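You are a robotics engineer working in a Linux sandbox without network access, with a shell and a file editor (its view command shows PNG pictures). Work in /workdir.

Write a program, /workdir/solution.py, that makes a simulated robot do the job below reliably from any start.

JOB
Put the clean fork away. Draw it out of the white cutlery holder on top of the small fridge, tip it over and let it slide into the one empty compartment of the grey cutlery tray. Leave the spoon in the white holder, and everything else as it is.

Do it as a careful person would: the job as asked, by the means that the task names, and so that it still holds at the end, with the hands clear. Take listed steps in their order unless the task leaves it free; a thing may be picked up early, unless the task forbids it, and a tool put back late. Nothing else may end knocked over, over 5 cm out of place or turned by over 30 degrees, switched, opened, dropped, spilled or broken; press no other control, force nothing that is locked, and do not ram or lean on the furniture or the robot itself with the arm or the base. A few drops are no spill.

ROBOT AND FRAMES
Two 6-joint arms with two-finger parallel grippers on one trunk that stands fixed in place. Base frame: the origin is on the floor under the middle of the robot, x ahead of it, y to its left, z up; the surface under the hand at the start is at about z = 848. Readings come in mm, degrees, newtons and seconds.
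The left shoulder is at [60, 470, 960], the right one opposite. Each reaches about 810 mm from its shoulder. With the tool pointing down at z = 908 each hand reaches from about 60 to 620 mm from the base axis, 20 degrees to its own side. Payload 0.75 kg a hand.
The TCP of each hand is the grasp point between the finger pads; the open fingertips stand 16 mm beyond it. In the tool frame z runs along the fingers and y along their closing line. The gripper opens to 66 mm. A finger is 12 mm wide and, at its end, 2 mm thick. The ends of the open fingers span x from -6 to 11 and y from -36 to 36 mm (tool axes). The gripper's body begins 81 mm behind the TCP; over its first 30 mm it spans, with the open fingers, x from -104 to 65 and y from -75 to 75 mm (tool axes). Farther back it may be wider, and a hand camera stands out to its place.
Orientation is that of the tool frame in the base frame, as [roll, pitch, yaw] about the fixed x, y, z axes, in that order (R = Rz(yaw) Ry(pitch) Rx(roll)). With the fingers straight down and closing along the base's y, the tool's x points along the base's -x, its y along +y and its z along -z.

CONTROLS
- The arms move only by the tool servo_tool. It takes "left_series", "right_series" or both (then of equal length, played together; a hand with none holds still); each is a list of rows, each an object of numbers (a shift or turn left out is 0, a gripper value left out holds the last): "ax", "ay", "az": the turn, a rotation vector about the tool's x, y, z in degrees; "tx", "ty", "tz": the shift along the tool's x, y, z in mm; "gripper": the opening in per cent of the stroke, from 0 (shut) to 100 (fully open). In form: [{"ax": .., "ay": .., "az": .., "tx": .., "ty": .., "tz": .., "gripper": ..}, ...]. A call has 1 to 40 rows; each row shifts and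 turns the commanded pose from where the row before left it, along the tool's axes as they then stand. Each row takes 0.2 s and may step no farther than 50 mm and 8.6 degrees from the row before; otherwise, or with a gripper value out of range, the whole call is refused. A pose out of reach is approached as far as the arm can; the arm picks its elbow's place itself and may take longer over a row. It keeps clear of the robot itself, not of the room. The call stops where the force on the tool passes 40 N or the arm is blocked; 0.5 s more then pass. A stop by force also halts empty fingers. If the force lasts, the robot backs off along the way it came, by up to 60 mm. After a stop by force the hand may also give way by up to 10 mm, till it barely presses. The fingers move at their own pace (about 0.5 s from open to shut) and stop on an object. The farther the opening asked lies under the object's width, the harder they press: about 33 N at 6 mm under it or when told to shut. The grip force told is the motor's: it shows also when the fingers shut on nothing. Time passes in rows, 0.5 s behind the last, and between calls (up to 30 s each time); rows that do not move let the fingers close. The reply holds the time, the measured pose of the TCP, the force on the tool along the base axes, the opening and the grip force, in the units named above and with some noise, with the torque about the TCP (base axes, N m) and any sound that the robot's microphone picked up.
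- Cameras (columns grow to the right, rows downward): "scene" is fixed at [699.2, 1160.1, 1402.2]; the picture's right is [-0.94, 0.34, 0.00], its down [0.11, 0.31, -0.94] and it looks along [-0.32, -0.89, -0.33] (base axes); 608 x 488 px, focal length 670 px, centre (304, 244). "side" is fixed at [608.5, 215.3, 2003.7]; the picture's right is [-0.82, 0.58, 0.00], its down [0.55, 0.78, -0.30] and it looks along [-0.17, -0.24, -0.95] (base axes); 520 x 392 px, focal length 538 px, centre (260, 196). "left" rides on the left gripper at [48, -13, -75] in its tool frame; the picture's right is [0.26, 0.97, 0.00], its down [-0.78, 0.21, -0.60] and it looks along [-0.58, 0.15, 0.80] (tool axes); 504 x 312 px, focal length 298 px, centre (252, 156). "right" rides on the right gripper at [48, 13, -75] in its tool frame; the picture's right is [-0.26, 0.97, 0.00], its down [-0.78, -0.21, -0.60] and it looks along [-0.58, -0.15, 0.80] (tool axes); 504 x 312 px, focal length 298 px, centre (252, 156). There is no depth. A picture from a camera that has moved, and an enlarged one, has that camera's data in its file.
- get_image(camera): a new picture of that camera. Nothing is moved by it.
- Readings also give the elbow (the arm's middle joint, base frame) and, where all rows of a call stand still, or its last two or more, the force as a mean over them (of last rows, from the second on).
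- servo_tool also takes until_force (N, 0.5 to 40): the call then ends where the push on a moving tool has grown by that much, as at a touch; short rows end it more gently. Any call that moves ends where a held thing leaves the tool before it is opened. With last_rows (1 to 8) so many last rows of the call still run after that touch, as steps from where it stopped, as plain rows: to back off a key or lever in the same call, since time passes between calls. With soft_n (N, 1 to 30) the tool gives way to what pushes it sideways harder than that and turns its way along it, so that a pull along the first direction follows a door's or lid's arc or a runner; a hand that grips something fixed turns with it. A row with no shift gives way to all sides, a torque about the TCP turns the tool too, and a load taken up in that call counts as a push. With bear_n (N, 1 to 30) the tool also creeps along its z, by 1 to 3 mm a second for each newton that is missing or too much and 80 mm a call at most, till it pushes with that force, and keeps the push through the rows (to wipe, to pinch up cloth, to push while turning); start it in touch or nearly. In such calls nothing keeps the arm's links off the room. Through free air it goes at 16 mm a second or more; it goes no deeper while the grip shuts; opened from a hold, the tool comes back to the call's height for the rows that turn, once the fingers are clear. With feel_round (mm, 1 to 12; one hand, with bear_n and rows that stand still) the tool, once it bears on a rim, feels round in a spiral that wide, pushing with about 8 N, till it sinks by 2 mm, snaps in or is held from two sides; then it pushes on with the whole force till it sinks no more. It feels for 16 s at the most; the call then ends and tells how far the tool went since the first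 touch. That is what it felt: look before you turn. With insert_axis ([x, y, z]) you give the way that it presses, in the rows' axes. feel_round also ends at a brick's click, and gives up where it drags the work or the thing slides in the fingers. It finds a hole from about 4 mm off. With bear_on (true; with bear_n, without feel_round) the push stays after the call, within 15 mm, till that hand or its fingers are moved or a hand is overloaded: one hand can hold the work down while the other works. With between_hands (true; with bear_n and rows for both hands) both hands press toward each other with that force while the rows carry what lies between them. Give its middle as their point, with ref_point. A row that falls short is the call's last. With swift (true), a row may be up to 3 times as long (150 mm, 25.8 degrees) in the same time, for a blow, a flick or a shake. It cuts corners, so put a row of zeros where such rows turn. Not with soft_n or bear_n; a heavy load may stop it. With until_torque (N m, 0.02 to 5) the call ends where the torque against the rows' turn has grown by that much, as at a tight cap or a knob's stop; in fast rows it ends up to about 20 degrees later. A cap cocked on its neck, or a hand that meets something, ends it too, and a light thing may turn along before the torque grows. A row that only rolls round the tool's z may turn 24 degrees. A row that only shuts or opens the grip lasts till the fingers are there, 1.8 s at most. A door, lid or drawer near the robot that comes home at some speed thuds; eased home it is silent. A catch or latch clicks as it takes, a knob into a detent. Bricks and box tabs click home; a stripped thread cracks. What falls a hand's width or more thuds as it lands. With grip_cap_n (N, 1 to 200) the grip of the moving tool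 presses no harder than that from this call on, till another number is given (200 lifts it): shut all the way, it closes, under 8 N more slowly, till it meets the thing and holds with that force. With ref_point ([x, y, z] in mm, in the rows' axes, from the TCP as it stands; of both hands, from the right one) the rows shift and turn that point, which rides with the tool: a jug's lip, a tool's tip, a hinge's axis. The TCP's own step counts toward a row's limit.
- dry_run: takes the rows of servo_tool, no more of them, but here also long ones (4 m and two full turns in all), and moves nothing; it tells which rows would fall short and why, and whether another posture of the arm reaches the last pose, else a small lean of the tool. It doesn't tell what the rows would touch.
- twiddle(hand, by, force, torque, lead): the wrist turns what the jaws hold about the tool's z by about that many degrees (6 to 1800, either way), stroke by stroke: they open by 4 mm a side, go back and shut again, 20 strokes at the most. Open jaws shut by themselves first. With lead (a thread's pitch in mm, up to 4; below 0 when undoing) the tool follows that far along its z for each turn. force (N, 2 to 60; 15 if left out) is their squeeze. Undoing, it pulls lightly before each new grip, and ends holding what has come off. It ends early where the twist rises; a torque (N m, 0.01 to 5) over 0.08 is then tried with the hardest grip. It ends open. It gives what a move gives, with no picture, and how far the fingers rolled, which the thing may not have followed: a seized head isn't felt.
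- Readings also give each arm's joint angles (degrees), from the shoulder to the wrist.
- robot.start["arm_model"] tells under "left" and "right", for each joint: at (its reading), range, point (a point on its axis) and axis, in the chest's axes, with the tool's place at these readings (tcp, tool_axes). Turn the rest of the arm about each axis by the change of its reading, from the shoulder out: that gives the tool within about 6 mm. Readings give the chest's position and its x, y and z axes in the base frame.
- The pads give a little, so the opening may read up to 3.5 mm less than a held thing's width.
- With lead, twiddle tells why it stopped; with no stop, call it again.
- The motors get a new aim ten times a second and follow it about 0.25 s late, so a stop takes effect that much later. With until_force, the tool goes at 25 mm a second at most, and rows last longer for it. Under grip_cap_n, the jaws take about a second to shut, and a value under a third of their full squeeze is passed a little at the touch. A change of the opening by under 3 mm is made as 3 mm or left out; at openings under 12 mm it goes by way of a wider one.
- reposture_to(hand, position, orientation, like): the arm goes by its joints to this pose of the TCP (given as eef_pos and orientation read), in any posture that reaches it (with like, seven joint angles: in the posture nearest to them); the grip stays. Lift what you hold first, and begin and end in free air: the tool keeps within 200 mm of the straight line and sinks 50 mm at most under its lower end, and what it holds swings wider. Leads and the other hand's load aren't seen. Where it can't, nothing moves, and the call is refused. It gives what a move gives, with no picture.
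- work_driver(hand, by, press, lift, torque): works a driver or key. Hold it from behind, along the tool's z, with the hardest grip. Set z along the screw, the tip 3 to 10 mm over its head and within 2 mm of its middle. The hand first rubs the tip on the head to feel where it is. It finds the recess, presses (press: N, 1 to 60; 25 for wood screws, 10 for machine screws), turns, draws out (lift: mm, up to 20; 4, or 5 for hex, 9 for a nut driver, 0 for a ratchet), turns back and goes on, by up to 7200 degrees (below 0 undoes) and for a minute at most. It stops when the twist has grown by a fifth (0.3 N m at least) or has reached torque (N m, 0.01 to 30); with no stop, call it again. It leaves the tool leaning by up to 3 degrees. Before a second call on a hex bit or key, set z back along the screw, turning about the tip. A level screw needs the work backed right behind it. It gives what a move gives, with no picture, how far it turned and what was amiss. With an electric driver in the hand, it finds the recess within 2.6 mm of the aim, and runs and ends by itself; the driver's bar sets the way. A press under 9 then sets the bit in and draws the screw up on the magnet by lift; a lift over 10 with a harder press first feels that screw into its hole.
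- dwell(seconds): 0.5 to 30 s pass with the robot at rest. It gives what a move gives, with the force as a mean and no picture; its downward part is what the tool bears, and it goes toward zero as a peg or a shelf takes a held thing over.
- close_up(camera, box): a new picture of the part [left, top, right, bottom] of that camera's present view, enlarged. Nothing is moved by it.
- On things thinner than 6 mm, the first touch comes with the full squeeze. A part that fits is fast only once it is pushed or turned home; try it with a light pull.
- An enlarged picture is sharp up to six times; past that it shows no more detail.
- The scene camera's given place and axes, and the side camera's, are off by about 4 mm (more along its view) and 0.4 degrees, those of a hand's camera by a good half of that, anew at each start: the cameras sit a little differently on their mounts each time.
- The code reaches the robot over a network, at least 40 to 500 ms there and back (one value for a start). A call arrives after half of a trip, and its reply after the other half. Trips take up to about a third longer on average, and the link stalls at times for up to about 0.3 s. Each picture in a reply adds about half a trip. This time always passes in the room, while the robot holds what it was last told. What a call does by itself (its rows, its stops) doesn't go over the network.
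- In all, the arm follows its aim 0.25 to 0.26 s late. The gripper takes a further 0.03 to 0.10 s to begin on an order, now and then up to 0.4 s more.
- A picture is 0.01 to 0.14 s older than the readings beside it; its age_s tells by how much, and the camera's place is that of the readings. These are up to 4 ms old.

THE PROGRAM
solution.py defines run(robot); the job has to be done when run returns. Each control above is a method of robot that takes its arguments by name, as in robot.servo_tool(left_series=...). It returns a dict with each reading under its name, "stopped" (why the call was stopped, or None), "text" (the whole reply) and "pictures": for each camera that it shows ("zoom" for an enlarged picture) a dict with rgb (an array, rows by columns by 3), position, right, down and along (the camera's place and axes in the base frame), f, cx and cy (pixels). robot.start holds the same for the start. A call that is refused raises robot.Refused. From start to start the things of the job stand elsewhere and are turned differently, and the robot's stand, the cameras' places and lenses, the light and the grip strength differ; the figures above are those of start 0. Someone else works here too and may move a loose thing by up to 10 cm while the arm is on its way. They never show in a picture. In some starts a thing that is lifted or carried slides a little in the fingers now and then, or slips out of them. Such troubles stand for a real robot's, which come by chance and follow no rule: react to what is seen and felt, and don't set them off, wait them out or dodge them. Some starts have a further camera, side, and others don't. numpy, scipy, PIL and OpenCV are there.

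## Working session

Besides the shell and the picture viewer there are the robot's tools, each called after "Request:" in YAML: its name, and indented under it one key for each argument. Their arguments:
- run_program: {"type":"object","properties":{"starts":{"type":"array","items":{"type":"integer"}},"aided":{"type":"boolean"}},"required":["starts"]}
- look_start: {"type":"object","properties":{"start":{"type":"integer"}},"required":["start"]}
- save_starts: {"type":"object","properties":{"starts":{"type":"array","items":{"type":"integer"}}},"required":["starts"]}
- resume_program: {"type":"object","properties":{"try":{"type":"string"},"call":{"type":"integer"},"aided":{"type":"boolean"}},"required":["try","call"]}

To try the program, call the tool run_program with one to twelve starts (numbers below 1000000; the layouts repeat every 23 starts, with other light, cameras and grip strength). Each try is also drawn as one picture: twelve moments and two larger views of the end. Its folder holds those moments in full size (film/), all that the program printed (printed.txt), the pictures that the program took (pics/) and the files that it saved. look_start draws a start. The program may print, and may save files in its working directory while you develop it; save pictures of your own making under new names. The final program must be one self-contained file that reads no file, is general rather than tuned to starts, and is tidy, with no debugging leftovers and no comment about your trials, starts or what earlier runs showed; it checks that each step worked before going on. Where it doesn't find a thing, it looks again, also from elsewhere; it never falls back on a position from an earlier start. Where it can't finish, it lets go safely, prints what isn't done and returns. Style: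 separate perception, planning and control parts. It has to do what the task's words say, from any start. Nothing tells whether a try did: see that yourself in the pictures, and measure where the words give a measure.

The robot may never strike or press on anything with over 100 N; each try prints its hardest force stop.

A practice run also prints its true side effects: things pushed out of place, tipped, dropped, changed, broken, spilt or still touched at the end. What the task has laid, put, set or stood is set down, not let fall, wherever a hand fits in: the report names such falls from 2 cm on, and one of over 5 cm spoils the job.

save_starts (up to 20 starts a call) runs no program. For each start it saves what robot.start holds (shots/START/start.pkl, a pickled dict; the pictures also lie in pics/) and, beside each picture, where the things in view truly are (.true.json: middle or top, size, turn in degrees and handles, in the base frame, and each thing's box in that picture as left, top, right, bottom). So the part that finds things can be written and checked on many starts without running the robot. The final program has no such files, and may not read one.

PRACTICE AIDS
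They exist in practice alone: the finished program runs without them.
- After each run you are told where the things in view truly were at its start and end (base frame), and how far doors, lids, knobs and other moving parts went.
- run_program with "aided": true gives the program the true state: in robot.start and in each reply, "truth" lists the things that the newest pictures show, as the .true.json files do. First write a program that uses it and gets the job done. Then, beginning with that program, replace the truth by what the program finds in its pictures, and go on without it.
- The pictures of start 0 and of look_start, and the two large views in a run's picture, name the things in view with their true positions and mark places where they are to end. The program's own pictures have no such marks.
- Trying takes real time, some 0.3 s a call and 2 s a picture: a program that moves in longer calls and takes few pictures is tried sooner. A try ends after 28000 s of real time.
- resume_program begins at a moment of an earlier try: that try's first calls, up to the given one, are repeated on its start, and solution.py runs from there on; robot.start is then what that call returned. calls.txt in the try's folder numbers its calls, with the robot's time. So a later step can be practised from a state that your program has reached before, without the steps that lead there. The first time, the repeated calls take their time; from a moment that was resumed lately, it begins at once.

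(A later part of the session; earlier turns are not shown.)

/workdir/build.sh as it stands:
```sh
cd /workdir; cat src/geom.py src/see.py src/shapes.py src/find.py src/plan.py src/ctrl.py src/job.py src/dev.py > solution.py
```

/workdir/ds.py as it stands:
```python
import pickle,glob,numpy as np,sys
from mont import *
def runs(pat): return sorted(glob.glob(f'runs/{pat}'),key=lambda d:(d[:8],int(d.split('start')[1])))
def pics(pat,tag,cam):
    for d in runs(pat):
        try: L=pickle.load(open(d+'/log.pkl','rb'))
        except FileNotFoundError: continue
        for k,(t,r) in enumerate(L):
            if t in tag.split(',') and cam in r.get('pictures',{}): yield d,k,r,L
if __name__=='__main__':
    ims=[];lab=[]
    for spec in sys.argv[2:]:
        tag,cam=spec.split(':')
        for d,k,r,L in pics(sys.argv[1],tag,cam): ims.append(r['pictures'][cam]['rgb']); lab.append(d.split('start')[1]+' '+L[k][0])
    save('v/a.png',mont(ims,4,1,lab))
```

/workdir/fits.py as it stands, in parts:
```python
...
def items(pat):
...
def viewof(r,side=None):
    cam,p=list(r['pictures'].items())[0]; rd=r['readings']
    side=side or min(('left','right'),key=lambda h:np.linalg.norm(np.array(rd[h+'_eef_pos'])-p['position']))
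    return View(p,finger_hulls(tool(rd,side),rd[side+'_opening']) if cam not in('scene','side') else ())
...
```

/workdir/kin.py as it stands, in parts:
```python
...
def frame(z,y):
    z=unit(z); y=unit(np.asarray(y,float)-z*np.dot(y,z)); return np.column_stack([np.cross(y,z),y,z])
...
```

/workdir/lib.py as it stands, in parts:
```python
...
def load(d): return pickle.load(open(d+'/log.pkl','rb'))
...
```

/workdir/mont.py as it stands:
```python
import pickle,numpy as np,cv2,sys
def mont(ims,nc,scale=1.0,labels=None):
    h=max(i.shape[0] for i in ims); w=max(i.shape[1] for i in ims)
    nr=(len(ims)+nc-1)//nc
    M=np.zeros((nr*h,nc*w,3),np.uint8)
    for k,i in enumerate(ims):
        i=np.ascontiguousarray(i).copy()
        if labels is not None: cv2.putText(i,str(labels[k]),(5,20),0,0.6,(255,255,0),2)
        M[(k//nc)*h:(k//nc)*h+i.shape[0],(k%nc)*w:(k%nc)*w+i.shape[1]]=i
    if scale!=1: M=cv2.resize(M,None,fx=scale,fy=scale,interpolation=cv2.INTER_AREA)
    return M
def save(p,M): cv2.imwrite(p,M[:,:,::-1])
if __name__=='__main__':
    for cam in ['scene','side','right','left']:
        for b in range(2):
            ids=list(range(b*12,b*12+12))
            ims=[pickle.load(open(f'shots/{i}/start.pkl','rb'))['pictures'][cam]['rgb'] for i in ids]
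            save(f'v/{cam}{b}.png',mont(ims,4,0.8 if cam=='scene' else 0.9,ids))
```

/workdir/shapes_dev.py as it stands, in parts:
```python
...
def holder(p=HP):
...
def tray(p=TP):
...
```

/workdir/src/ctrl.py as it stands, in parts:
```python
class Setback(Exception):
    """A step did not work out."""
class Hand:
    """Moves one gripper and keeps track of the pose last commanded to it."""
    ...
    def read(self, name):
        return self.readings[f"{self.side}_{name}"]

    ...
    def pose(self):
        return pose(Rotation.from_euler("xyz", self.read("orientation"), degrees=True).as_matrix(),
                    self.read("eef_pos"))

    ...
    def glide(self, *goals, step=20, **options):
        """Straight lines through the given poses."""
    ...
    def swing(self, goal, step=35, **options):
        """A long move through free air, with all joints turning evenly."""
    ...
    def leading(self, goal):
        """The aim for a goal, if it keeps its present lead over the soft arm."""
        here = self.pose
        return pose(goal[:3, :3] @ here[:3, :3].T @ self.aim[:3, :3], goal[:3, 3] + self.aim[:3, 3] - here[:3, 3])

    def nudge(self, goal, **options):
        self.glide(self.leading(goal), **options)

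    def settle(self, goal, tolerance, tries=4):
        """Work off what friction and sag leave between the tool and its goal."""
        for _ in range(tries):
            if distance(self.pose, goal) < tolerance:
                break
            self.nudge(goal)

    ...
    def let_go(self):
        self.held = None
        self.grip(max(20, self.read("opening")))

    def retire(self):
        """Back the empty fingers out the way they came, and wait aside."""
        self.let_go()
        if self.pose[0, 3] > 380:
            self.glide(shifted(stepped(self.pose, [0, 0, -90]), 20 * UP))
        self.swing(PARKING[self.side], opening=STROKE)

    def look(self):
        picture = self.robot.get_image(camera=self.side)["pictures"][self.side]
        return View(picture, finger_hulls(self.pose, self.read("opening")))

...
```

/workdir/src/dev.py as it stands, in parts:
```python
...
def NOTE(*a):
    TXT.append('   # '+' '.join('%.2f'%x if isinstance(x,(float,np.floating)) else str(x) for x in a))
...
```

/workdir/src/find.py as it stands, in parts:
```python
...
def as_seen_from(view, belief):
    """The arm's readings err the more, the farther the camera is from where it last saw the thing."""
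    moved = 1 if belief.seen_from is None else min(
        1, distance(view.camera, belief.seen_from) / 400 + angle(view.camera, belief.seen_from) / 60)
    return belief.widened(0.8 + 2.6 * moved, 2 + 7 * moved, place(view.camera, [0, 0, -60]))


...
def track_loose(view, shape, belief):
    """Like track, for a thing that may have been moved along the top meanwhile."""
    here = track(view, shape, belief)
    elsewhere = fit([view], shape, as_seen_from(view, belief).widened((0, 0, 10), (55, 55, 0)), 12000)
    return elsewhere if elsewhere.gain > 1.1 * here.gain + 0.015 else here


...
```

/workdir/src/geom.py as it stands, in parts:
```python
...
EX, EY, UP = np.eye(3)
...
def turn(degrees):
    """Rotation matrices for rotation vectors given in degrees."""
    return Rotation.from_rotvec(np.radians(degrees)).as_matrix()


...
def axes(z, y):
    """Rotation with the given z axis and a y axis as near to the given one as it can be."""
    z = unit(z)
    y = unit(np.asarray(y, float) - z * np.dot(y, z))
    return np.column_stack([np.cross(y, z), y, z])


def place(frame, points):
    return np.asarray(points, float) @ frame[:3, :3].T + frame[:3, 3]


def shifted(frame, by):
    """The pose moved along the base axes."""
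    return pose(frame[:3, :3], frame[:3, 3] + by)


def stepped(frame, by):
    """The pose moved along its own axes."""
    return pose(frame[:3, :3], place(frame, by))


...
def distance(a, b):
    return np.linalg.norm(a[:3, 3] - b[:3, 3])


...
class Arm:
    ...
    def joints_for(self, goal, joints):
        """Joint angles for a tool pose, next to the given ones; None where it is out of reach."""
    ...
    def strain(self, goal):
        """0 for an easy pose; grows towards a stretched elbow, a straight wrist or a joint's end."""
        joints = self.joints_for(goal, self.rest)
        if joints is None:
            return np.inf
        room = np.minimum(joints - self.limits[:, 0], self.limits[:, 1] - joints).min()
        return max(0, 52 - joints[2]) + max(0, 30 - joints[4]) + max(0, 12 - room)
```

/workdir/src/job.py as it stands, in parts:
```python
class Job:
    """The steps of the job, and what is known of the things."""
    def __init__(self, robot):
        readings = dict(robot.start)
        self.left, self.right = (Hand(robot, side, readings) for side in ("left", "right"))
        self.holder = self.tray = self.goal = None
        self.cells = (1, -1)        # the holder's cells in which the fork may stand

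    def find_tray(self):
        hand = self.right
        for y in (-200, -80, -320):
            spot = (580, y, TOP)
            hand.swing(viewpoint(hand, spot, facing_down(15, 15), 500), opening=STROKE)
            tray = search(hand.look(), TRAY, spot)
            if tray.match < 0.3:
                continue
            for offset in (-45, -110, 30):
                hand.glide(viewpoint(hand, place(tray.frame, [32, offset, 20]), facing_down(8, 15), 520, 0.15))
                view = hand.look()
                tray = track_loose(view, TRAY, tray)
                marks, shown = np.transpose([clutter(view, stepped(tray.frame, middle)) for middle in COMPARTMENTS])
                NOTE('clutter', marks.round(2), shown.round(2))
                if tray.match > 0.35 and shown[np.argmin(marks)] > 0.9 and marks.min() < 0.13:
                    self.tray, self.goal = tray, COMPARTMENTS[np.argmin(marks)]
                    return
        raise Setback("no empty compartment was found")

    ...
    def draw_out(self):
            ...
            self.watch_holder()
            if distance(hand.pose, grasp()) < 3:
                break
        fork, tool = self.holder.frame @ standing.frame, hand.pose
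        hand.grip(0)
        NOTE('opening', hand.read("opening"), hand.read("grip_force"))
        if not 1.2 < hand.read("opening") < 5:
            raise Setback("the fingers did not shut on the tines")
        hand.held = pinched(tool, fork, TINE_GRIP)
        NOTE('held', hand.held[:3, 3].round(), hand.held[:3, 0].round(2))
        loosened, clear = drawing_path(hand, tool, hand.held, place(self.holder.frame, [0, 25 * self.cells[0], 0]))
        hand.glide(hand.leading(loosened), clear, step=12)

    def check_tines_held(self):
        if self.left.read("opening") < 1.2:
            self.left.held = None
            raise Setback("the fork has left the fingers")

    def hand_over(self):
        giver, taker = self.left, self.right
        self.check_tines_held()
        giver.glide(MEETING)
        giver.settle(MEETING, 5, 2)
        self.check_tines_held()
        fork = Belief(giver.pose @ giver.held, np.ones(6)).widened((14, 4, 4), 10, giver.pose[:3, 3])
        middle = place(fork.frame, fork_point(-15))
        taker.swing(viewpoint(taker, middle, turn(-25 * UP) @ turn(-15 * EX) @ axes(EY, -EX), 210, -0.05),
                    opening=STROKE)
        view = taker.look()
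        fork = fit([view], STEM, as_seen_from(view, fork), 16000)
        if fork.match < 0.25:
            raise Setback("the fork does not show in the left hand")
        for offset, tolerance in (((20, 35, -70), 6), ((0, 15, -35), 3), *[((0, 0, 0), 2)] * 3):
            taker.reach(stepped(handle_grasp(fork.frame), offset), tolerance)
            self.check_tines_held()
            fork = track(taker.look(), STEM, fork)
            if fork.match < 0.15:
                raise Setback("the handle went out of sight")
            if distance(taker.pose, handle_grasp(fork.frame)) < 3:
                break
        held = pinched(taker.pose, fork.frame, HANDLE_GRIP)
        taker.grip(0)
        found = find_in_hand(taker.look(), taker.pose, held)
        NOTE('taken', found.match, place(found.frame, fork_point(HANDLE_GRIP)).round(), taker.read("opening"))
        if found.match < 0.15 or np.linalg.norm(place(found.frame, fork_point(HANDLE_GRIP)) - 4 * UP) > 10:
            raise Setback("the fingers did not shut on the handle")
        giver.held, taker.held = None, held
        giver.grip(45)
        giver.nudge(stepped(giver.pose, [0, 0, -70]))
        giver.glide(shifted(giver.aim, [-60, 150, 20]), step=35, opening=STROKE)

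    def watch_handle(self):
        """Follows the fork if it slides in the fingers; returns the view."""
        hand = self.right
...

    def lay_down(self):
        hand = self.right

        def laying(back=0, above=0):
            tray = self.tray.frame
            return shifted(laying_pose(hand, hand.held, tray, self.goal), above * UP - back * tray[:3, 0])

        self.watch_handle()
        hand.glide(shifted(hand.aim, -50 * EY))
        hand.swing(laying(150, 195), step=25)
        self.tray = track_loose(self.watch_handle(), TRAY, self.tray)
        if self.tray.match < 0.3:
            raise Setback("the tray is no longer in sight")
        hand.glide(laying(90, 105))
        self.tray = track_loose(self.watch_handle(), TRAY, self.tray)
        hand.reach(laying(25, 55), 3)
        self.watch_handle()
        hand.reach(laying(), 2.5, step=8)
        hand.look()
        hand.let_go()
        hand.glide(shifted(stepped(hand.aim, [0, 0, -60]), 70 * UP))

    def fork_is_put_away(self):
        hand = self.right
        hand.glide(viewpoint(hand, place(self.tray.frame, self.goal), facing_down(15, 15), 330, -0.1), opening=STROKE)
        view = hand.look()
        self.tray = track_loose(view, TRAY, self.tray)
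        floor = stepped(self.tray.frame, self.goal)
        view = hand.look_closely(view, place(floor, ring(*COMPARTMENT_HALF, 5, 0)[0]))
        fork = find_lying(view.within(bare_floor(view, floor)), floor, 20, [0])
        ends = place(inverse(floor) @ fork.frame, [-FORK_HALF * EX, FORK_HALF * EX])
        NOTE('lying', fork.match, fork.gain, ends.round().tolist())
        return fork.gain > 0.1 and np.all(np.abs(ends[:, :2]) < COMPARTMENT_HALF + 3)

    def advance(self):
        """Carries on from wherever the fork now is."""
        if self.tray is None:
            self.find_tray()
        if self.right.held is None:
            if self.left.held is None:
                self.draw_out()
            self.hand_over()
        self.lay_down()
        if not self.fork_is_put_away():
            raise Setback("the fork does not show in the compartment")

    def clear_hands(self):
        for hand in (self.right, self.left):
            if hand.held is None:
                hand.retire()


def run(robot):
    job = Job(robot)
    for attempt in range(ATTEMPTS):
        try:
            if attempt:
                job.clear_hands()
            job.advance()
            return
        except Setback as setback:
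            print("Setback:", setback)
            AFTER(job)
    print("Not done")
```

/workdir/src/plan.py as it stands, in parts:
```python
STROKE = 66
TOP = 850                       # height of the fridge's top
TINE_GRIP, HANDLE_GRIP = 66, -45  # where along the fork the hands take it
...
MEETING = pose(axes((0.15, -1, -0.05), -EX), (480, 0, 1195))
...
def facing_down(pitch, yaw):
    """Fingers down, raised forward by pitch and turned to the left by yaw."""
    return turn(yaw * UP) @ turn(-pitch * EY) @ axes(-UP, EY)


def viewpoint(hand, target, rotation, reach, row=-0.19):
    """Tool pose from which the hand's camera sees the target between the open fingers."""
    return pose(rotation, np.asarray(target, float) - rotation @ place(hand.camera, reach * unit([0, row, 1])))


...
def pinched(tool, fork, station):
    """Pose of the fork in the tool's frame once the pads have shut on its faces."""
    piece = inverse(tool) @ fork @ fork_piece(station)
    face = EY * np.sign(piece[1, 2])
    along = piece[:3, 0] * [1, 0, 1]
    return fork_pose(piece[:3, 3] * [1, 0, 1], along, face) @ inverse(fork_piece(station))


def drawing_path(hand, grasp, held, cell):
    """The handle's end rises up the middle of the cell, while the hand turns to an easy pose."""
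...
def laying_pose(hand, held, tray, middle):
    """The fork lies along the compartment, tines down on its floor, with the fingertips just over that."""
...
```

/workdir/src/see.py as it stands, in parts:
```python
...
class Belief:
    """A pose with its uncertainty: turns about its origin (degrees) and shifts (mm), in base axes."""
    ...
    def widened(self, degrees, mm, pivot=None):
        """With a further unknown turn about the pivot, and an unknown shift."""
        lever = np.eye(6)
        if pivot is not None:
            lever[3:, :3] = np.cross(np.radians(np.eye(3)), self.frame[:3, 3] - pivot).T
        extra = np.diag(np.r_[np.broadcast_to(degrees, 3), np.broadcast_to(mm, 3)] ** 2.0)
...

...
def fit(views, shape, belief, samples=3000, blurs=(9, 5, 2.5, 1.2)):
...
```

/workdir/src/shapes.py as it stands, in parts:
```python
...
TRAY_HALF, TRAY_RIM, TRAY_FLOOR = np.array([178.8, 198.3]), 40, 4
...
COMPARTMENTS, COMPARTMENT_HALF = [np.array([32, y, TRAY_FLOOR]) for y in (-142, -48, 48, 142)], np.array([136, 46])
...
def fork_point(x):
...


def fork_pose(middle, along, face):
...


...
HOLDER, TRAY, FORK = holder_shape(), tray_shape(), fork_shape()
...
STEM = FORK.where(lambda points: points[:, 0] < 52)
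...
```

View /workdir/start0/pics/000_side.png

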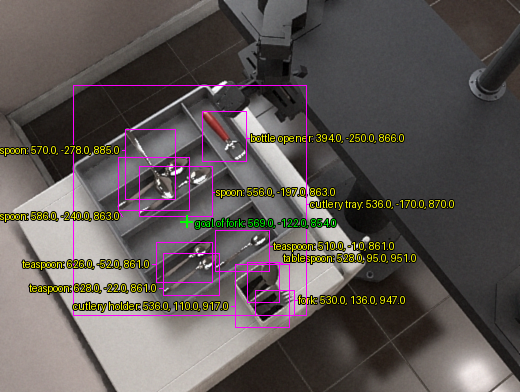

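```bash
cd /workdir; cat lib.py fits.py; ls runs | tail -30; ls runs/018_start76 runs/018_start76/pics; python3 - <<'E'
import json,glob,collections
c=collections.Counter()
for s in range(23):
    seen={}
    for f in glob.glob(f'shots/{s}/pics/*.true.json'):
        d=json.load(open(f))
        for t in (d if isinstance(d,list) else d.get('things',[])):
            seen[t['name']]=t
    print(s,[(n,[int(v) for v in (t.get('centre') or t.get('top'))[:3]]) for n,t in seen.items() if not any(w in n for w in('fork','spoon','knife','holder','tray'))])
E
```

```text
import pickle,glob,time
for _f in('geom','see','shapes','find','plan'): exec(open(f'/workdir/src/{_f}.py').read())
from mont import mont,save
np.set_printoptions(precision=1,suppress=True,linewidth=170)
def draw(pic,items,scale=1,view=None):
    v=view or View(pic); im=cv2.resize(np.ascontiguousarray(pic['rgb']),None,fx=scale,fy=scale,interpolation=cv2.INTER_CUBIC)
    if view is not None:
        m=cv2.resize(view.free,im.shape[1::-1])<.5; im[m,2]=np.minimum(255,im[m,2].astype(int)+60)
    for (sh,T),col in zip(items,[(0,255,0),(255,0,0),(255,255,0),(0,255,255)]):
        w=sh.shown(place(np.linalg.inv(T),v.camera[:3,3])[None].astype(np.float32))[0]
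        for u in v.project(place(T,sh.points[w>0])):
            if abs(u).max()<3000: cv2.circle(im,tuple(int(round(x*16)) for x in(u+.5)*scale-.5),12,col,-1,cv2.LINE_AA,4)
    return im
def load(d): return pickle.load(open(d+'/log.pkl','rb'))
def P(r): return list(r['pictures'].values())[0]
def tr(r,name,key='centre'):
    for t in r['truth']:
        if t['name']==name and key in t: return t
def rv(T): return np.degrees(Rotation.from_matrix(T[:3,:3]).as_rotvec())
from ds import pics
def tool(r,h): return pose(Rotation.from_euler('xyz',r[h+'_orientation'],degrees=True).as_matrix(),r[h+'_eef_pos'])
def hview(r,h):
    rd=r.get('readings',r); return View(r['pictures'][h],finger_hulls(tool(rd,h),rd[h+'_opening']))
def fpose(c,a,n): a=unit(a); n=unit(n-a*(a@n)); return pose(np.column_stack([a,np.cross(n,a),n]),c)
def tax(t): a,e=np.radians([t['yaw'],min(t['tilt'],180-t['tilt'])]); return np.array([np.cos(a)*np.cos(e),np.sin(a)*np.cos(e),np.sin(e)])
# python3 fits.py pattern tagprefix [shape] : overlay best fit(s) on each picture whose tag starts so
from lib import *
import sys
from ds import runs
def items(pat):
    for d in runs(pat):
        L=load(d); cur=None
        for tag,r in L+[('end',{'pictures':{0:0}})]:
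            if tag=='fit':
                if cur: cur[3].append(r)
            elif r.get('pictures') and tag!='start':
                if cur: yield cur
                cur=[d,tag,r,[]]
def viewof(r,side=None):
    cam,p=list(r['pictures'].items())[0]; rd=r['readings']
    side=side or min(('left','right'),key=lambda h:np.linalg.norm(np.array(rd[h+'_eef_pos'])-p['position']))
    return View(p,finger_hulls(tool(rd,side),rd[side+'_opening']) if cam not in('scene','side') else ())
if __name__=='__main__':
    ims=[];lab=[]
    for d,tag,r,fits in items(sys.argv[1]):
        if not any(tag.startswith(t) for t in sys.argv[2].split(',')): continue
        if len(sys.argv)>3 and sys.argv[3]!='-' and not any(f['shape']==sys.argv[3] for f in fits): continue
        best={}
        for f in fits:
            if f['shape'] not in best or f['gain']>best[f['shape']]['gain']: best[f['shape']]=f
        if 'TINES' in best: best['TINES']['frame']=camera_pose(P(r))@inverse(best['TINES']['cameras'][-1])@best['TINES']['frame']
        p=P(r); sc=min(504/p['rgb'].shape[1],(float(sys.argv[5]) if len(sys.argv)>5 else 312)/p['rgb'].shape[0])
        ims.append(draw(p,[(globals()[n],f['frame']) for n,f in best.items() if n in globals()],sc)); lab.append(d.split('start')[1]+' #%d '%r['n']+' '.join('%.2f'%f['match'] for f in best.values()))
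    save('v/a.png',mont(ims,int(sys.argv[4]) if len(sys.argv)>4 else 4,1,lab)); print(len(ims))
013_start57
013_start58
013_start59
013_start60
014_start100203
014_start200417
014_start300529
014_start400638
014_start47
014_start500741
014_start600852
014_start700963
015_start61
015_start62
015_start63
015_start66
015_start72
015_start74
016_start40
017_start66
018_start75
018_start76
018_start77
018_start78
018_start79
018_start80
018_start81
018_start82
018_start83
018_start84
runs/018_start76:
calls.txt
film
film.png
log.pkl
pics
printed.txt
solution.py
trace.txt

runs/018_start76/pics:
000_left.json
000_left.png
000_right.json
000_right.png
000_scene.json
000_scene.png
000_side.json
000_side.png
002_right.json
002_right.png
005_right.json
005_right.png
008_left.json
008_left.png
010_left.json
010_left.png
012_zoom.json
012_zoom.png
015_left.json
015_left.png
019_left.json
019_left.png
022_left.json
022_left.png
024_left.json
024_left.png
031_scene.json
031_scene.png
032_side.json
032_side.png
033_left.json
033_left.png
034_right.json
034_right.png
0 [('bottle opener', [394, -250, 866])]
1 [('bottle opener', [386, -250, 866])]
2 [('bottle opener', [373, -300, 866])]
3 [('bottle opener', [468, -218, 866])]
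4 [('bottle opener', [396, -300, 866])]
5 [('bottle opener', [503, -300, 866])]
6 [('bottle opener', [376, -300, 866])]
7 [('bottle opener', [468, -219, 866])]
8 [('bottle opener', [503, -250, 866])]
9 [('bottle opener', [438, -300, 866])]
10 [('bottle opener', [468, -343, 866])]
11 [('bottle opener', [465, -350, 866])]
12 [('bottle opener', [425, -300, 866])]
13 [('bottle opener', [471, -300, 866])]
14 [('bottle opener', [508, -250, 866])]
15 [('bottle opener', [399, -250, 866])]
16 [('bottle opener', [467, -350, 866])]
17 [('bottle opener', [426, -250, 866])]
18 [('bottle opener', [411, -250, 866])]
19 [('bottle opener', [399, -250, 866])]
20 [('bottle opener', [467, -350, 866])]
21 [('bottle opener', [426, -250, 866])]
22 [('bottle opener', [411, -250, 866])]
```

```bash
cd /workdir; grep -h "inhand" runs/01[2-7]*/trace.txt | awk '{print $3, $NF}' | python3 -c "
import sys,numpy as np
a=np.array([[float(x) for x in l.split()] for l in sys.stdin]); print(len(a)); print('match',np.percentile(a[:,0],[0,1,5,25,50,100])); print('open',np.percentile(a[:,1],[0,1,5,25,50,100]))"; grep -h "lying" runs/01[3-7]*/trace.txt | awk '{printf "%s/%s ", $3,$4}'; echo; cat runs/014_start47/trace.txt | cut -c1-150 | grep -v "  fit" | tail -42; grep -h "left the tool" runs/012_start40/trace.txt | cut -c1-400
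```

```text
155
match [0.02   0.0362 0.27   0.345  0.39   0.5   ]
open [0.  0.  0.  0.  0.7 1.6]
0.33/0.33 0.38/0.38 0.30/0.30 0.23/0.23 0.32/0.32 0.26/0.26 0.29/0.29 0.32/0.32 0.34/0.34 0.25/0.25 0.36/0.36 0.27/0.27 0.31/0.31 0.40/0.40 0.31/0.31 0.28/0.28 0.25/0.25 0.33/0.33 0.33/0.33 0.34/0.34 0.22/0.22 0.33/0.33 0.32/0.32 0.31/0.31 0.35/0.35 
25 hand_over:782 get_image [('fork', [488, -32, 1130], 125, 80), ('y tray', [528, -170, 870], 90, 0), ('holder', [528, 111, 917], 89, 0)]
26 T56 hand_over:780 right [ 493  -94 1083] op 65.9 F [-5 -3 -5]
27 T57 hand_over:780 right [ 493  -93 1093] op 65.9 F [ 2 -1 -8]
28 T58 hand_over:780 right [ 491  -94 1101] op 65.9 F [15  5 -4]
29 hand_over:782 get_image [('fork', [488, -32, 1129], 125, 80), ('y tray', [528, -170, 870], 90, 0), ('holder', [528, 111, 917], 89, 0)]
30 T60 hand_over:780 right [ 493  -58 1123] op 65.9 F [-20 -10  -2]
31 T61 hand_over:780 right [ 500  -54 1105] op 65.9 F [-16  -9   0]
32 hand_over:782 get_image [('fork', [488, -32, 1129], 124, 80), ('holder', [528, 111, 917], 89, 0), ('y tray', [528, -170, 870], 90, 0)]
33 T63 hand_over:780 right [ 503  -53 1098] op 65.9 F [-21  -9   0]
34 T64 hand_over:780 right [ 502  -53 1100] op 65.9 F [-18  -7  -1]
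35 hand_over:782 get_image [('fork', [488, -32, 1129], 124, 80), ('holder', [528, 111, 917], 89, 0), ('y tray', [528, -170, 870], 90, 0)]
36 T66 hand_over:788 right [ 502  -53 1101] op 0.8 F [-9 -5  0]
37 hand_over:789 get_image [('fork', [489, -32, 1129], 126, 79), ('holder', [528, 111, 917], 89, 0), ('y tray', [528, -170, 870], 90, 0)]
   # taken 0.37 [ 2. -0.  3.] 0.80
38 T68 hand_over:794 left [ 482   -3 1195] op 45.1 F [-4  2 -1]
39 T70 hand_over:795 left [ 476   62 1188] op 45.1 F [ 18 -11   3]
40 T71 hand_over:796 left [ 417  215 1223] op 65.9 F [15 -4  4]
41 watch_handle:801 get_image [('fork', [486, -32, 1127], 132, 71), ('holder', [528, 111, 917], 89, 0), ('y tray', [528, -170, 870], 90, 0)]
   # inhand 0.43 [-37.   3.  23.] [-0.86  0.14  0.49] 0.50
42 T73 lay_down:816 right [ 506  -98 1083] op 0.5 F [22  9  0]
43 T82 lay_down:817 right [ 347 -102 1062] op 0.5 F [10 12  2]
44 watch_handle:801 get_image [('fork', [388, -97, 1056], 7, 103), ('y tray', [528, -170, 870], 90, 0), ('holder', [528, 111, 917], 89, 0)]
   # inhand 0.45 [-38.   2.  23.] [-0.85  0.14  0.5 ] 0.50
45 T86 lay_down:821 right [ 421 -114  993] op 0.5 F [2 2 7]
46 watch_handle:801 get_image [('fork', [462, -110, 989], 6, 104), ('y tray', [528, -170, 870], 90, 0), ('holder', [528, 111, 917], 89, 0)]
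   # inhand 0.35 [-37.   3.  23.] [-0.83  0.14  0.54] 0.50
47 T90 lay_down:823 right [ 484 -113  928] op 0.3 F [-14 -13   0]
48 T90 lay_down:823 right [ 488 -114  929] op 0.3 F [-7 -8  0]
49 T91 lay_down:823 right [ 488 -114  929] op 0.3 F [-4 -5  0]
50 T92 lay_down:823 right [ 488 -113  930] op 0.3 F [ 6  7 -1]
51 T93 lay_down:823 right [ 488 -112  933] op 0.3 F [14 11  0]
52 watch_handle:801 get_image [('fork', [527, -108, 932], 5, 102), ('y tray', [528, -170, 870], 90, 0), ('holder', [528, 111, 917], 89, 0)]
   # inhand 0.29 [-35.   3.  23.] [-0.81  0.14  0.57] 0.30
53 T96 lay_down:825 right [ 513 -110  903] op 0.3 F [3 2 5]
54 T98 lay_down:825 right [ 513 -112  880] op 0.3 F [-6 -6  2]
55 lay_down:826 get_image [('fork', [552, -107, 880], 6, 102), ('y tray', [528, -170, 870], 90, 0), ('holder', [528, 111, 917], 89, 0)]
56 T100 lay_down:827 right [ 513 -112  879] op 20.5 F [-6 -6  1]
57 T102 lay_down:828 right [ 484 -122  974] op 20.5 F [  0  -1 -10]
58 T104 fork_is_put_away:832 right [ 390 -129 1011] op 65.9 F [ 2  2 -8]
59 fork_is_put_away:833 get_image [('fork', [550, -108, 861], 6, 125), ('y tray', [528, -170, 870], 90, 0), ('holder', [528, 111, 917], 89, 0)]
60 fork_is_put_away:836 close_up [('fork', [550, -108, 861], 6, 125), ('y tray', [528, -170, 870], 90, 0), ('holder', [528, 111, 917], 89, 0)]
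   # lying 0.28 0.28 [[-95.0, 4.0, 5.0], [76.0, 22.0, 9.0]]
  !! stopped in row 5 (left hand): the held thing left the tool; the commanded pose is now the measured one ['stopped in row 5 (left hand): the held thing left the tool; the commanded pose is now the measured one']
```

```bash
cd /workdir; grep -H "inhand" runs/01[2-8]*/trace.txt | awk '$4<0.27' | cut -c1-120; grep -H "lying" runs/012*/trace.txt | awk '{printf "%s/%s ", $4,$5}'; echo; sed -n '/def runs/,/^def /p' ds.py | head -12; sed -n 1,200p runs/018_start79/trace.txt | grep -v "  fit" | tail -14 | cut -c1-190
```

```text
runs/012_start44/trace.txt:   # inhand 0.17 [-41.  -2.  22.] [-0.92 -0.07  0.4 ] 1.10
runs/012_start49/trace.txt:   # inhand 0.25 [-40.   2.  24.] [-0.86  0.17  0.48] 0.00
runs/013_start40/trace.txt:   # inhand 0.22 [-39.   2.  23.] [-0.82  0.11  0.56] 1.40
runs/013_start59/trace.txt:   # inhand 0.05 [-38.   2.  25.] [-0.87  0.1   0.49] 0.00
runs/013_start59/trace.txt:   # inhand 0.02 [-38.   2.  25.] [-0.87  0.09  0.49] 0.00
runs/013_start59/trace.txt:   # inhand 0.02 [-39.   2.  25.] [-0.86  0.09  0.51] 0.00
runs/014_start300529/trace.txt:   # inhand 0.20 [-41.   2.  27.] [-0.85  0.12  0.52] 0.00

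def runs(pat): return sorted(glob.glob(f'runs/{pat}'),key=lambda d:(d[:8],int(d.split('start')[1])))
def pics(pat,tag,cam):
   # taken 0.41 [ 2. -0.  5.] 1.50
40 T57 hand_over:804 left [ 476   -1 1200] op 44.8 F [ 3 -4 -3]
41 T59 hand_over:805 left [ 469   67 1205] op 44.8 F [ 18 -11   4]
42 T60 hand_over:806 left [ 408  220 1235] op 65.7 F [15 -4  4]
43 watch_handle:811 get_image [('fork', [485, -30, 1134], 125, 80), ('holder', [609, 18, 917], 89, 0), ('y tray', [610, -263, 870], 90, 0)]
   # inhand 0.39 [-36.   2.  25.] [-0.87  0.11  0.48] 1.10
44 T62 lay_down:826 right [ 507 -102 1090] op 1.1 F [22  9  0]
45 T66 lay_down:827 right [ 441 -102 1042] op 0.0 F [21  8  2]
  !! emulated in row 10: the held thing left the tool []
46 T68  right [ 440 -102 1042] op 0.0 F [17  7  2]
47  get_image [('fork', [412, -48, 857], 69, 125), ('holder', [609, 18, 917], 89, 0), ('y tray', [610, -263, 870], 90, 0)]
48  get_image [('fork', [412, -48, 857], 69, 125), ('holder', [609, 18, 917], 89, 0), ('y tray', [610, -263, 870], 90, 0)]
49  get_image [('fork', [412, -48, 857], 69, 125), ('holder', [609, 18, 917], 89, 0), ('y tray', [610, -263, 870], 90, 0)]
50  get_image [('fork', [412, -48, 857], 69, 125), ('holder', [609, 18, 917], 89, 0), ('y tray', [610, -263, 870], 90, 0)]
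```

```bash
cd /workdir; python3 fits.py '013_start59' watch_handle,fork_is - 3; grep -v "  fit" runs/013_start59/trace.txt | tail -24 | cut -c1-150
```

```text
6
   # taken 0.37 [-0. -2.  5.] 0.80
44 T63 hand_over:789 left [ 479    0 1194] op 44.5 F [ 7 -5 -2]
45 T64 hand_over:790 left [ 469   67 1199] op 44.5 F [ 19 -12   4]
46 T66 hand_over:791 left [ 410  221 1228] op 65.5 F [16 -4  4]
47 watch_handle:796 get_image [('fork', [493, -21, 1136], 121, 79), ('holder', [612, 60, 917], 89, 0), ('y tray', [613, -220, 870], 90, 0)]
   # inhand 0.41 [-38.   3.  24.] [-0.87  0.18  0.46] 0.50
48 T68 lay_down:811 right [ 500  -76 1075] op 0.5 F [19 10  0]
49 T75 lay_down:812 right [ 457 -169 1059] op 0.0 F [14 12  4]
50 watch_handle:796 get_image [('fork', [494, -166, 1050], 8, 105), ('y tray', [613, -220, 870], 90, 0), ('holder', [612, 60, 917], 89, 0)]
   # inhand 0.05 [-38.   2.  25.] [-0.87  0.1   0.49] 0.00
51 T78 lay_down:816 right [ 512 -171  985] op 0.0 F [-14  -9   0]
52 watch_handle:796 get_image [('fork', [549, -169, 976], 8, 105), ('y tray', [613, -220, 870], 90, 0), ('holder', [612, 60, 917], 89, 0)]
   # inhand 0.02 [-38.   2.  25.] [-0.87  0.09  0.49] 0.00
53 T81 lay_down:818 right [ 580 -166  933] op 0.0 F [-19 -12   0]
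54 watch_handle:796 get_image [('fork', [618, -165, 924], 8, 105), ('y tray', [613, -220, 870], 90, 0), ('holder', [612, 60, 917], 89, 0)]
   # inhand 0.02 [-39.   2.  25.] [-0.86  0.09  0.51] 0.00
55 T84 lay_down:820 right [ 604 -166  880] op 0.0 F [-20 -11   1]
56 lay_down:821 get_image [('fork', [642, -166, 878], 7, 106), ('y tray', [613, -220, 870], 90, 0), ('holder', [612, 60, 917], 89, 0)]
57 T86 lay_down:822 right [ 604 -167  880] op 20.0 F [-3 -2 -1]
58 T88 lay_down:823 right [ 584 -176  977] op 20.0 F [ 1  0 -8]
59 T90 fork_is_put_away:827 right [ 485 -185 1013] op 65.5 F [17 13  3]
60 fork_is_put_away:828 get_image [('fork', [639, -167, 861], 4, 125), ('y tray', [613, -220, 870], 90, 0), ('holder', [612, 60, 917], 89, 0)]
61 fork_is_put_away:831 close_up [('fork', [639, -167, 861], 4, 125), ('y tray', [613, -220, 870], 90, 0), ('holder', [612, 60, 917], 89, 0)]
   # lying 0.25 0.25 [[-91.0, -1.0, 5.0], [80.0, 10.0, 9.0]]
```

View /workdir/v/a.png

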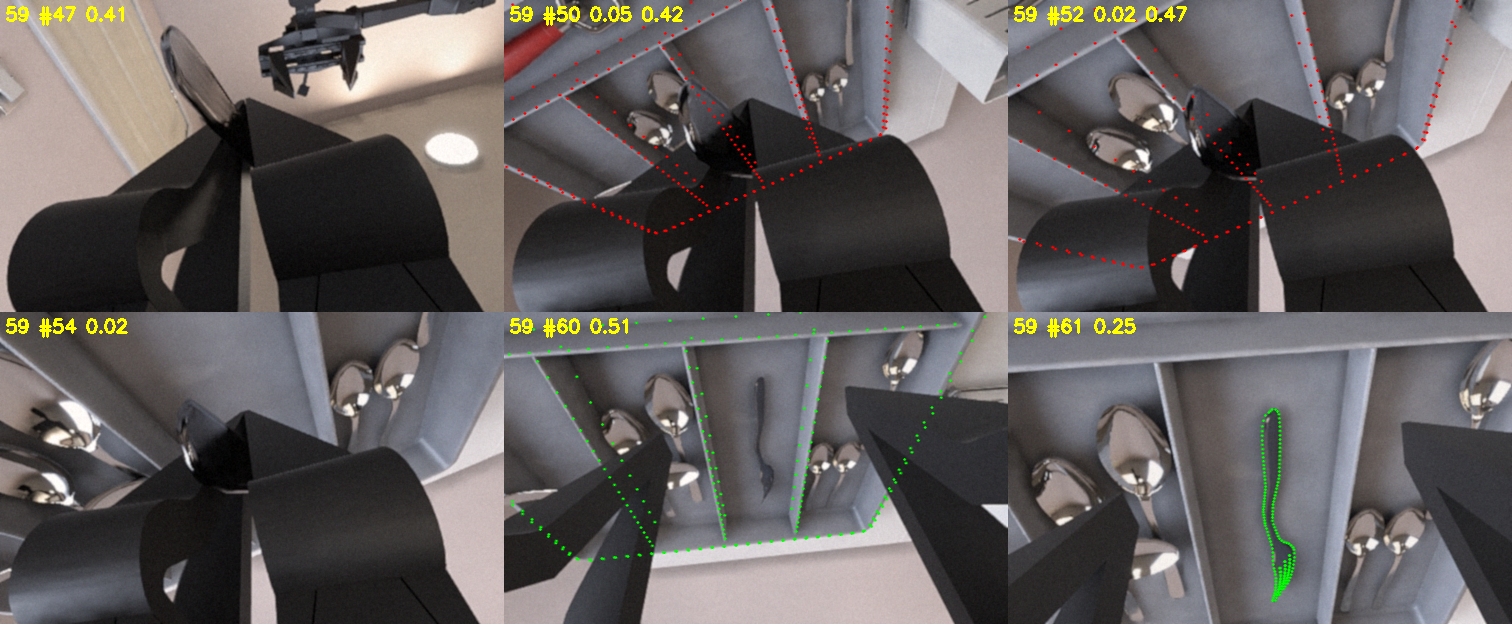

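```bash
cd /workdir; mkdir -p old/src_018; cp src/*.py old/src_018/; python3 - <<'E'
import re
s=open('src/job.py').read()
s=s.replace('''        self.cells = (1, -1)        # the holder's cells in which the fork may stand
''','''        self.cells = (1, -1)        # the holder's cells in which the fork may stand
        self.way_out = None         # the left hand's aims, from the grasp to above the holder
''')
s=s.replace("hand.swing(viewpoint(hand, spot, facing_down(15, 15), 500), opening=STROKE)","hand.swing(viewpoint(hand, spot, facing_down(15, 15), 500))")
s=s.replace('''        hand.held = pinched(tool, fork, TINE_GRIP)
        NOTE('held', hand.held[:3, 3].round(), hand.held[:3, 0].round(2))
        loosened, clear = drawing_path(hand, tool, hand.held, place(self.holder.frame, [0, 25 * self.cells[0], 0]))
        hand.glide(hand.leading(loosened), clear, step=12)
''','''        held = pinched(tool, fork, TINE_GRIP)
        loosened, clear = drawing_path(hand, tool, held, place(self.holder.frame, [0, 25 * self.cells[0], 0]))
        self.way_out = [hand.aim, hand.leading(loosened), clear]
        hand.glide(*self.way_out[1:], step=12)
        hand.held = held
''')
s=s.replace('''    def hand_over(self):
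        giver, taker = self.left, self.right
        self.check_tines_held()
        giver.glide(MEETING)
        giver.settle(MEETING, 5, 2)
        self.check_tines_held()
        fork = Belief(giver.pose @ giver.held, np.ones(6)).widened((14, 4, 4), 10, giver.pose[:3, 3])
        middle = place(fork.frame, fork_point(-15))
        taker.swing(viewpoint(taker, middle, turn(-25 * UP) @ turn(-15 * EX) @ axes(EY, -EX), 210, -0.05),
                    opening=STROKE)
        view = taker.look()
        fork = fit([view], STEM, as_seen_from(view, fork), 16000)
        if fork.match < 0.25:
            raise Setback("the fork does not show in the left hand")
''','''    def find_handle(self):
        """The right hand looks at the fork that hangs from the left one."""
        giver, taker = self.left, self.right
        expected = Belief(giver.pose @ giver.held, np.ones(6)).widened((14, 4, 4), 10, giver.pose[:3, 3])
        for yaw, dip, reach in ((25, 15, 210), (42, 8, 200), (25, 25, 240)):
            self.check_tines_held()
            rotation = turn(-yaw * UP) @ turn(-dip * EX) @ axes(EY, -EX)
            taker.swing(viewpoint(taker, place(expected.frame, fork_point(-15)), rotation, reach, -0.05))
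            view = taker.look()
            fork = fit([view], STEM, as_seen_from(view, expected), 16000)
            NOTE('handle', yaw, fork.match)
            if fork.match > HANDLE_SEEN:
                return fork
            expected = expected.widened((14, 3, 3), 5, giver.pose[:3, 3])
        raise Setback("the fork does not show in the left hand")

    def hand_over(self):
        giver, taker = self.left, self.right
        self.check_tines_held()
        giver.glide(MEETING)
        giver.settle(MEETING, 5, 2)
        fork = self.find_handle()
''')
s=s.replace('''        giver.glide(shifted(giver.aim, [-60, 150, 20]), step=35, opening=STROKE)
''','''        giver.glide(shifted(giver.aim, [-60, 150, 20]), step=35, opening=STROKE)
        self.watch_handle()
        taker.glide(shifted(taker.aim, -50 * EY))
''')
s=s.replace('''        self.watch_handle()
        hand.glide(shifted(hand.aim, -50 * EY))
        hand.swing(laying(150, 195), step=25)
''','''        hand.swing(laying(150, 195), step=25)
''')
s=s.replace("        hand.look()\n        hand.let_go()","        hand.let_go()")
s=s[:s.index("    def advance(self):")]+'''    def advance(self):
        """Carries on from wherever the fork now is."""
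        if self.left.held is None and self.right.held is None:
            if self.way_out and self.fork_is_put_away():
                return
            if self.goal is None:
                self.find_tray()
            self.draw_out()
        if self.right.held is None:
            self.hand_over()
        self.lay_down()
        if not self.fork_is_put_away():
            raise Setback("the fork does not show in the compartment")

    def clear_hands(self):
        """An empty hand goes aside; one that has the fork rises clear of the tray."""
        for hand in (self.right, self.left):
            if hand.held is None:
                hand.retire()
            elif hand.pose[2, 3] < TOP + 180:
                hand.glide(shifted(hand.pose, (TOP + 200 - hand.pose[2, 3]) * UP))

    def regroup(self):
        self.clear_hands()
        if self.right.held is not None:
            self.find_tray()

    def put_fork_aside(self):
        """The left hand stands it back in the holder; the right one lays it on the top in front of that."""
        if self.left.held is not None:
            self.left.glide(*self.way_out[::-1], step=12)
        if self.right.held is not None:
            hand, spot = self.right, self.holder.frame @ pose(turn(45 * UP), (-105, 10, -TRAY_FLOOR))
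            goal = laying_pose(hand, hand.held, spot, TRAY_FLOOR * UP)
            hand.swing(shifted(goal, 220 * UP))
            hand.reach(shifted(goal, 30 * UP), 5)
            hand.nudge(goal, until_force=20)


def run(robot):
    def worked(*steps):
        try:
            for step in steps:
                step()
        except (Setback, robot.Refused) as setback:
            print("Setback:", setback)
            return False
        return True

    job = Job(robot)
    if worked(job.advance) or any(worked(job.regroup, job.advance) for _ in range(RETRIES)):
        print("The fork lies in the compartment that was empty.")
        return
    worked(job.clear_hands, job.put_fork_aside)
    worked(job.right.retire)
    worked(job.left.retire)
    print("Not done: the fork could not be put into the tray's empty compartment.")
'''
s="RETRIES = 4\nHANDLE_SEEN = 0.25\n\n\n"+s
open('src/job.py','w').write(s)
E
python3 - <<'E'
import sys; sys.path.insert(0,'/workdir')
from lib import *
exec(open('/workdir/src/ctrl.py').read())
st=pickle.load(open('/workdir/shots/0/start.pkl','rb'))
class R: start=st
h=Hand(R,'right',dict(st))
mid=np.array([485,-25,1115])
for yaw,dip,reach in((25,15,210),(42,8,200),(25,25,240),(10,15,220)):
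    rot=turn(-yaw*UP)@turn(-dip*EX)@axes(EY,-EX); g=viewpoint(h,mid,rot,reach,-.05); print(yaw,dip,g[:3,3],h.arm.strain(g),h.arm.joints_for(g,h.arm.rest))
held=pinched(np.eye(4),fork_pose(np.array([-38,2,24.]),np.array([-.87,.1,.49]),EY),HANDLE_GRIP)
for hx,hy in((515,10),(515,147),(650,10),(650,147),(580,80)):
    spot=pose(np.eye(3),(hx,hy,850))@pose(turn(45*UP),(-105,10,-4)); g=laying_pose(h,held,spot,4*UP)
    print(hx,hy,g[:3,3],g[:3,2].round(2),g[:3,0].round(2),h.arm.strain(g),h.arm.strain(shifted(g,220*UP)))
E
```

```text
25 15 [ 421.8 -120.3 1078. ] 0 [  31.9    0.1  115.6  102.5   32.7 -114.4]
42 8 [ 407.3  -87.9 1068.7] inf None
25 25 [ 403.5 -149.5 1094.2] 0 [ 30.4  -7.1 113.8  69.7  33.3 -82.4]
10 15 [ 445.6 -142.5 1075. ] 0 [  21.3    8.5  105.3   87.6   55.7 -108.9]
515 10 [375.5  -9.  873.1] [ 0.1  0.4 -0.9] [-0.7 -0.6 -0.4] 0 0
515 147 [358.5 111.  873.1] [ 0.1  0.4 -0.9] [-0.7 -0.6 -0.4] 0.45346407408792544 inf
650 10 [502.  -17.5 873.1] [ 0.1  0.4 -0.9] [-0.7 -0.6 -0.4] 0 inf
650 147 [510.5 128.  873.1] [ 0.1  0.4 -0.9] [-0.7 -0.6 -0.4] inf inf
580 80 [432.   52.5 873.1] [ 0.1  0.4 -0.9] [-0.7 -0.6 -0.4] 0 inf
```

```bash
cd /workdir; python3 - <<'E'
s=open('src/job.py').read()
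s=s.replace("(42, 8, 200)","(10, 15, 220)")
a=s.index("    def lay_down(self):"); b=s.index("    def fork_is_put_away")
s=s[:a]+'''    def watch_tray(self, view):
        tray = track_loose(view, TRAY, self.tray)
        if tray.match < 0.3:
            raise Setback("the tray is no longer in sight")
        moved, self.tray = distance(tray.frame, self.tray.frame), tray
        return moved

    def laying(self, back=0, above=0):
        """The right hand's pose on its way into the compartment."""
        hand, tray = self.right, self.tray.frame
        return shifted(laying_pose(hand, hand.held, tray, self.goal), above * UP - back * tray[:3, 0])

    def lay_down(self):
        hand = self.right
        hand.swing(self.laying(150, 195), step=25)
        self.watch_tray(self.watch_handle())
        hand.glide(self.laying(90, 105))
        self.watch_tray(self.watch_handle())
        hand.reach(self.laying(25, 55), 3)
        self.watch_handle()
        hand.reach(self.laying(), 2.5, step=8)
        hand.let_go()
        hand.glide(shifted(stepped(hand.aim, [0, 0, -60]), 70 * UP))

'''+s[b:]
s=s.replace('''        self.tray = track_loose(view, TRAY, self.tray)
        floor = stepped''','''        self.watch_tray(view)
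        floor = stepped''')
a=s.index('        """The left hand stands it back'); b=s.index("def run(robot)")
s=s[:a]+'''        """The left hand stands it back in the holder; the right one lowers it where the tray last was."""
        if self.left.held is not None:
            self.left.glide(*self.way_out[::-1], step=12)
        if self.right.held is not None:
            self.right.swing(self.laying(150, 195))
            self.right.glide(self.laying(0, 55))
            self.right.glide(self.laying(), until_force=20)


'''+s[b:]
open('src/job.py','w').write(s)
E
grep -h -A3 "watch_handle" runs/01[2-7]*/trace.txt | grep -c "fit TRAY"; python3 - <<'E'
import sys; sys.path.insert(0,'/workdir')
from fits import *
import collections
# tray match levels in the lay-down looks, and what the third look (55 mm above) would give
lv=collections.defaultdict(list)
for pat in('013*','014*'):
    k=0;last=None
    for d,tag,r,fits in items(pat):
        if d!=last: k=0; last=d
        if tag.startswith('watch_handle'):
            k+=1; t=[f for f in fits if f['shape']=='TRAY']
            if t: lv[k].append((t[0]['match'],t[0]['gain'])); prev=Belief(t[0]['frame'],t[0]['post'],t[0]['cameras'][-1])
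            elif k==4:
                v=viewof(r,'right'); b=track_loose(v,TRAY,prev); lv[4].append((b.match,b.gain)); lv['d'].append(b.frame[:3,3]-prev.frame[:3,3])
        if tag.startswith('fork_is') :
            t=[f for f in fits if f['shape']=='TRAY']
            if t: lv['end'].append((t[0]['match'],t[0]['gain']))
np.set_printoptions(precision=2)
for k,v in lv.items(): print(k,len(v),np.percentile(v,[0,50,100],axis=0).T.tolist() if k=='d' else np.percentile(v,[0,50,100],axis=0).T.round(2).tolist())
E
```

```text
50
2 19 [[0.36, 0.43, 0.5], [0.1, 0.13, 0.16]]
3 19 [[0.32, 0.43, 0.49], [0.06, 0.09, 0.11]]
4 19 [[0.16, 0.22, 0.26], [0.03, 0.04, 0.05]]
d 19 [[-1.2247637318424722, 0.28290722022859427, 2.1258290765622405], [-4.844810045993029, -0.8564821107398188, 4.948602095017662], [-1.8175812545252938, 0.6779905961619761, 5.774934953047136]]
end 19 [[0.47, 0.51, 0.54], [0.26, 0.29, 0.3]]
```

```bash
cd /workdir; cat > t36.py <<'E'
from fits import *
rnd=np.random.default_rng(1); res={2:[],3:[]}
for pat in('013*','014*'):
    k=0;last=None
    for d,tag,r,fits in items(pat):
        if d!=last: k=0; last=d
        t=[f for f in fits if f['shape']=='TRAY']
        if tag.startswith('watch_handle'):
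            k+=1
            if t and k in res:
                v=viewof(r,'right'); true=t[0]['frame']; out=[]
                for i in range(3):
                    a=rnd.uniform(0,2*np.pi) if i else np.pi/2*rnd.choice([-1,1]); m=rnd.uniform(40,100) if i else 95
                    off=np.array([np.cos(a)*m,np.sin(a)*m,0]); yaw=rnd.uniform(-8,8) if i else 0
                    pr=Belief(pose(turn(yaw*UP)@prev.frame[:3,:3],prev.frame[:3,3]+off),prev.spread,prev.seen_from)
                    b=track_loose(v,TRAY,pr); e=place(b.frame,COMPARTMENTS[2])-place(true,COMPARTMENTS[2])
                    res[k].append((np.linalg.norm(e),b.match,b.gain/t[0]['gain']))
                    if np.linalg.norm(e)>12: print(d[5:],k,'off',off.round(),'err',e.round(),'m %.2f/%.2f g %.3f/%.3f'%(b.match,t[0]['match'],b.gain,t[0]['gain']),flush=True)
        if t: prev=Belief(t[0]['frame'],t[0]['post'],t[0]['cameras'][-1])
for k,v in res.items(): v=np.array(v); print(k,len(v),(v[:,0]>12).sum())
E
time python3 t36.py
```

```text
013_start40 3 off [ 0. 95.  0.] err [ 7. 91. -4.] m 0.30/0.37 g 0.078/0.073
013_start44 3 off [ 0. 95.  0.] err [ 4. 95.  7.] m 0.36/0.49 g 0.091/0.107
013_start52 3 off [ 0. 95.  0.] err [-10.  96.   2.] m 0.36/0.44 g 0.079/0.088
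013_start53 3 off [  0. -95.   0.] err [ -0. -98.   1.] m 0.33/0.43 g 0.065/0.094
013_start54 2 off [ 0. 95.  0.] err [-4. 98.  7.] m 0.34/0.46 g 0.109/0.126
013_start56 3 off [ 0. 95.  0.] err [ -0. 102.   2.] m 0.23/0.41 g 0.054/0.083
013_start58 3 off [ 0. 95.  0.] err [ 8. 98.  7.] m 0.34/0.45 g 0.079/0.092
013_start60 2 off [ 0. 95.  0.] err [  0. 103.  -3.] m 0.36/0.50 g 0.118/0.134
014_start100203 3 off [  0. -95.   0.] err [ -1. -95.  -1.] m 0.25/0.38 g 0.050/0.077
014_start100203 3 off [-76.  59.   0.] err [ 7. 90. -7.] m 0.32/0.38 g 0.078/0.077
014_start200417 3 off [ 0. 95.  0.] err [-0. 95.  5.] m 0.34/0.42 g 0.070/0.085
014_start200417 3 off [-19.  83.   0.] err [-13.  96.   4.] m 0.30/0.42 g 0.061/0.085
014_start500741 3 off [ 0. 95.  0.] err [-1. 94. -2.] m 0.27/0.32 g 0.059/0.065
014_start600852 3 off [ 0. 95.  0.] err [ 2. 96.  9.] m 0.36/0.43 g 0.078/0.085
014_start700963 3 off [ 0. 95.  0.] err [ 2. 96.  7.] m 0.31/0.46 g 0.069/0.094
2 57 2
3 57 13
real	1m35.990s
user	2m36.753s
sys	0m0.890s
```

```bash
cd /workdir; cat > t37.py <<'E'
from fits import *
rows=[]
for pat in('012*','013*','014*','015*','018*'):
    for d,tag,r,fits in items(pat):
        for n in('TRAY','HOLDER'):
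            t=[f for f in fits if f['shape']==n]
            if len(t)==2 and t[1]['spread'][3,3]>2500 and t[0]['spread'][3,3]<2500:
                a,b=t; dist=np.linalg.norm(a['frame'][:3,3]-b['frame'][:3,3])
                if dist>10: rows.append((b['gain']*b['match']/(a['gain']*a['match']),b['gain']>1.1*a['gain']+.015,d[5:],tag,n,int(dist),'%.2f/%.2f  %.2f/%.2f'%(a['match'],a['gain'],b['match'],b['gain'])))
rows.sort(reverse=True); print(len(rows))
for x in rows[:10]: print('%.2f'%x[0],*x[1:])
E
python3 t37.py
```

```text
4
1.66 True 013_start47 watch_holder:714 HOLDER 69 0.20/0.16  0.24/0.21
1.33 False 013_start47 watch_holder:714 HOLDER 11 0.17/0.14  0.20/0.16
1.07 False 013_start58 watch_holder:714 HOLDER 17 0.31/0.31  0.32/0.32
1.05 False 018_start81 watch_holder:728 HOLDER 17 0.38/0.38  0.39/0.39
```

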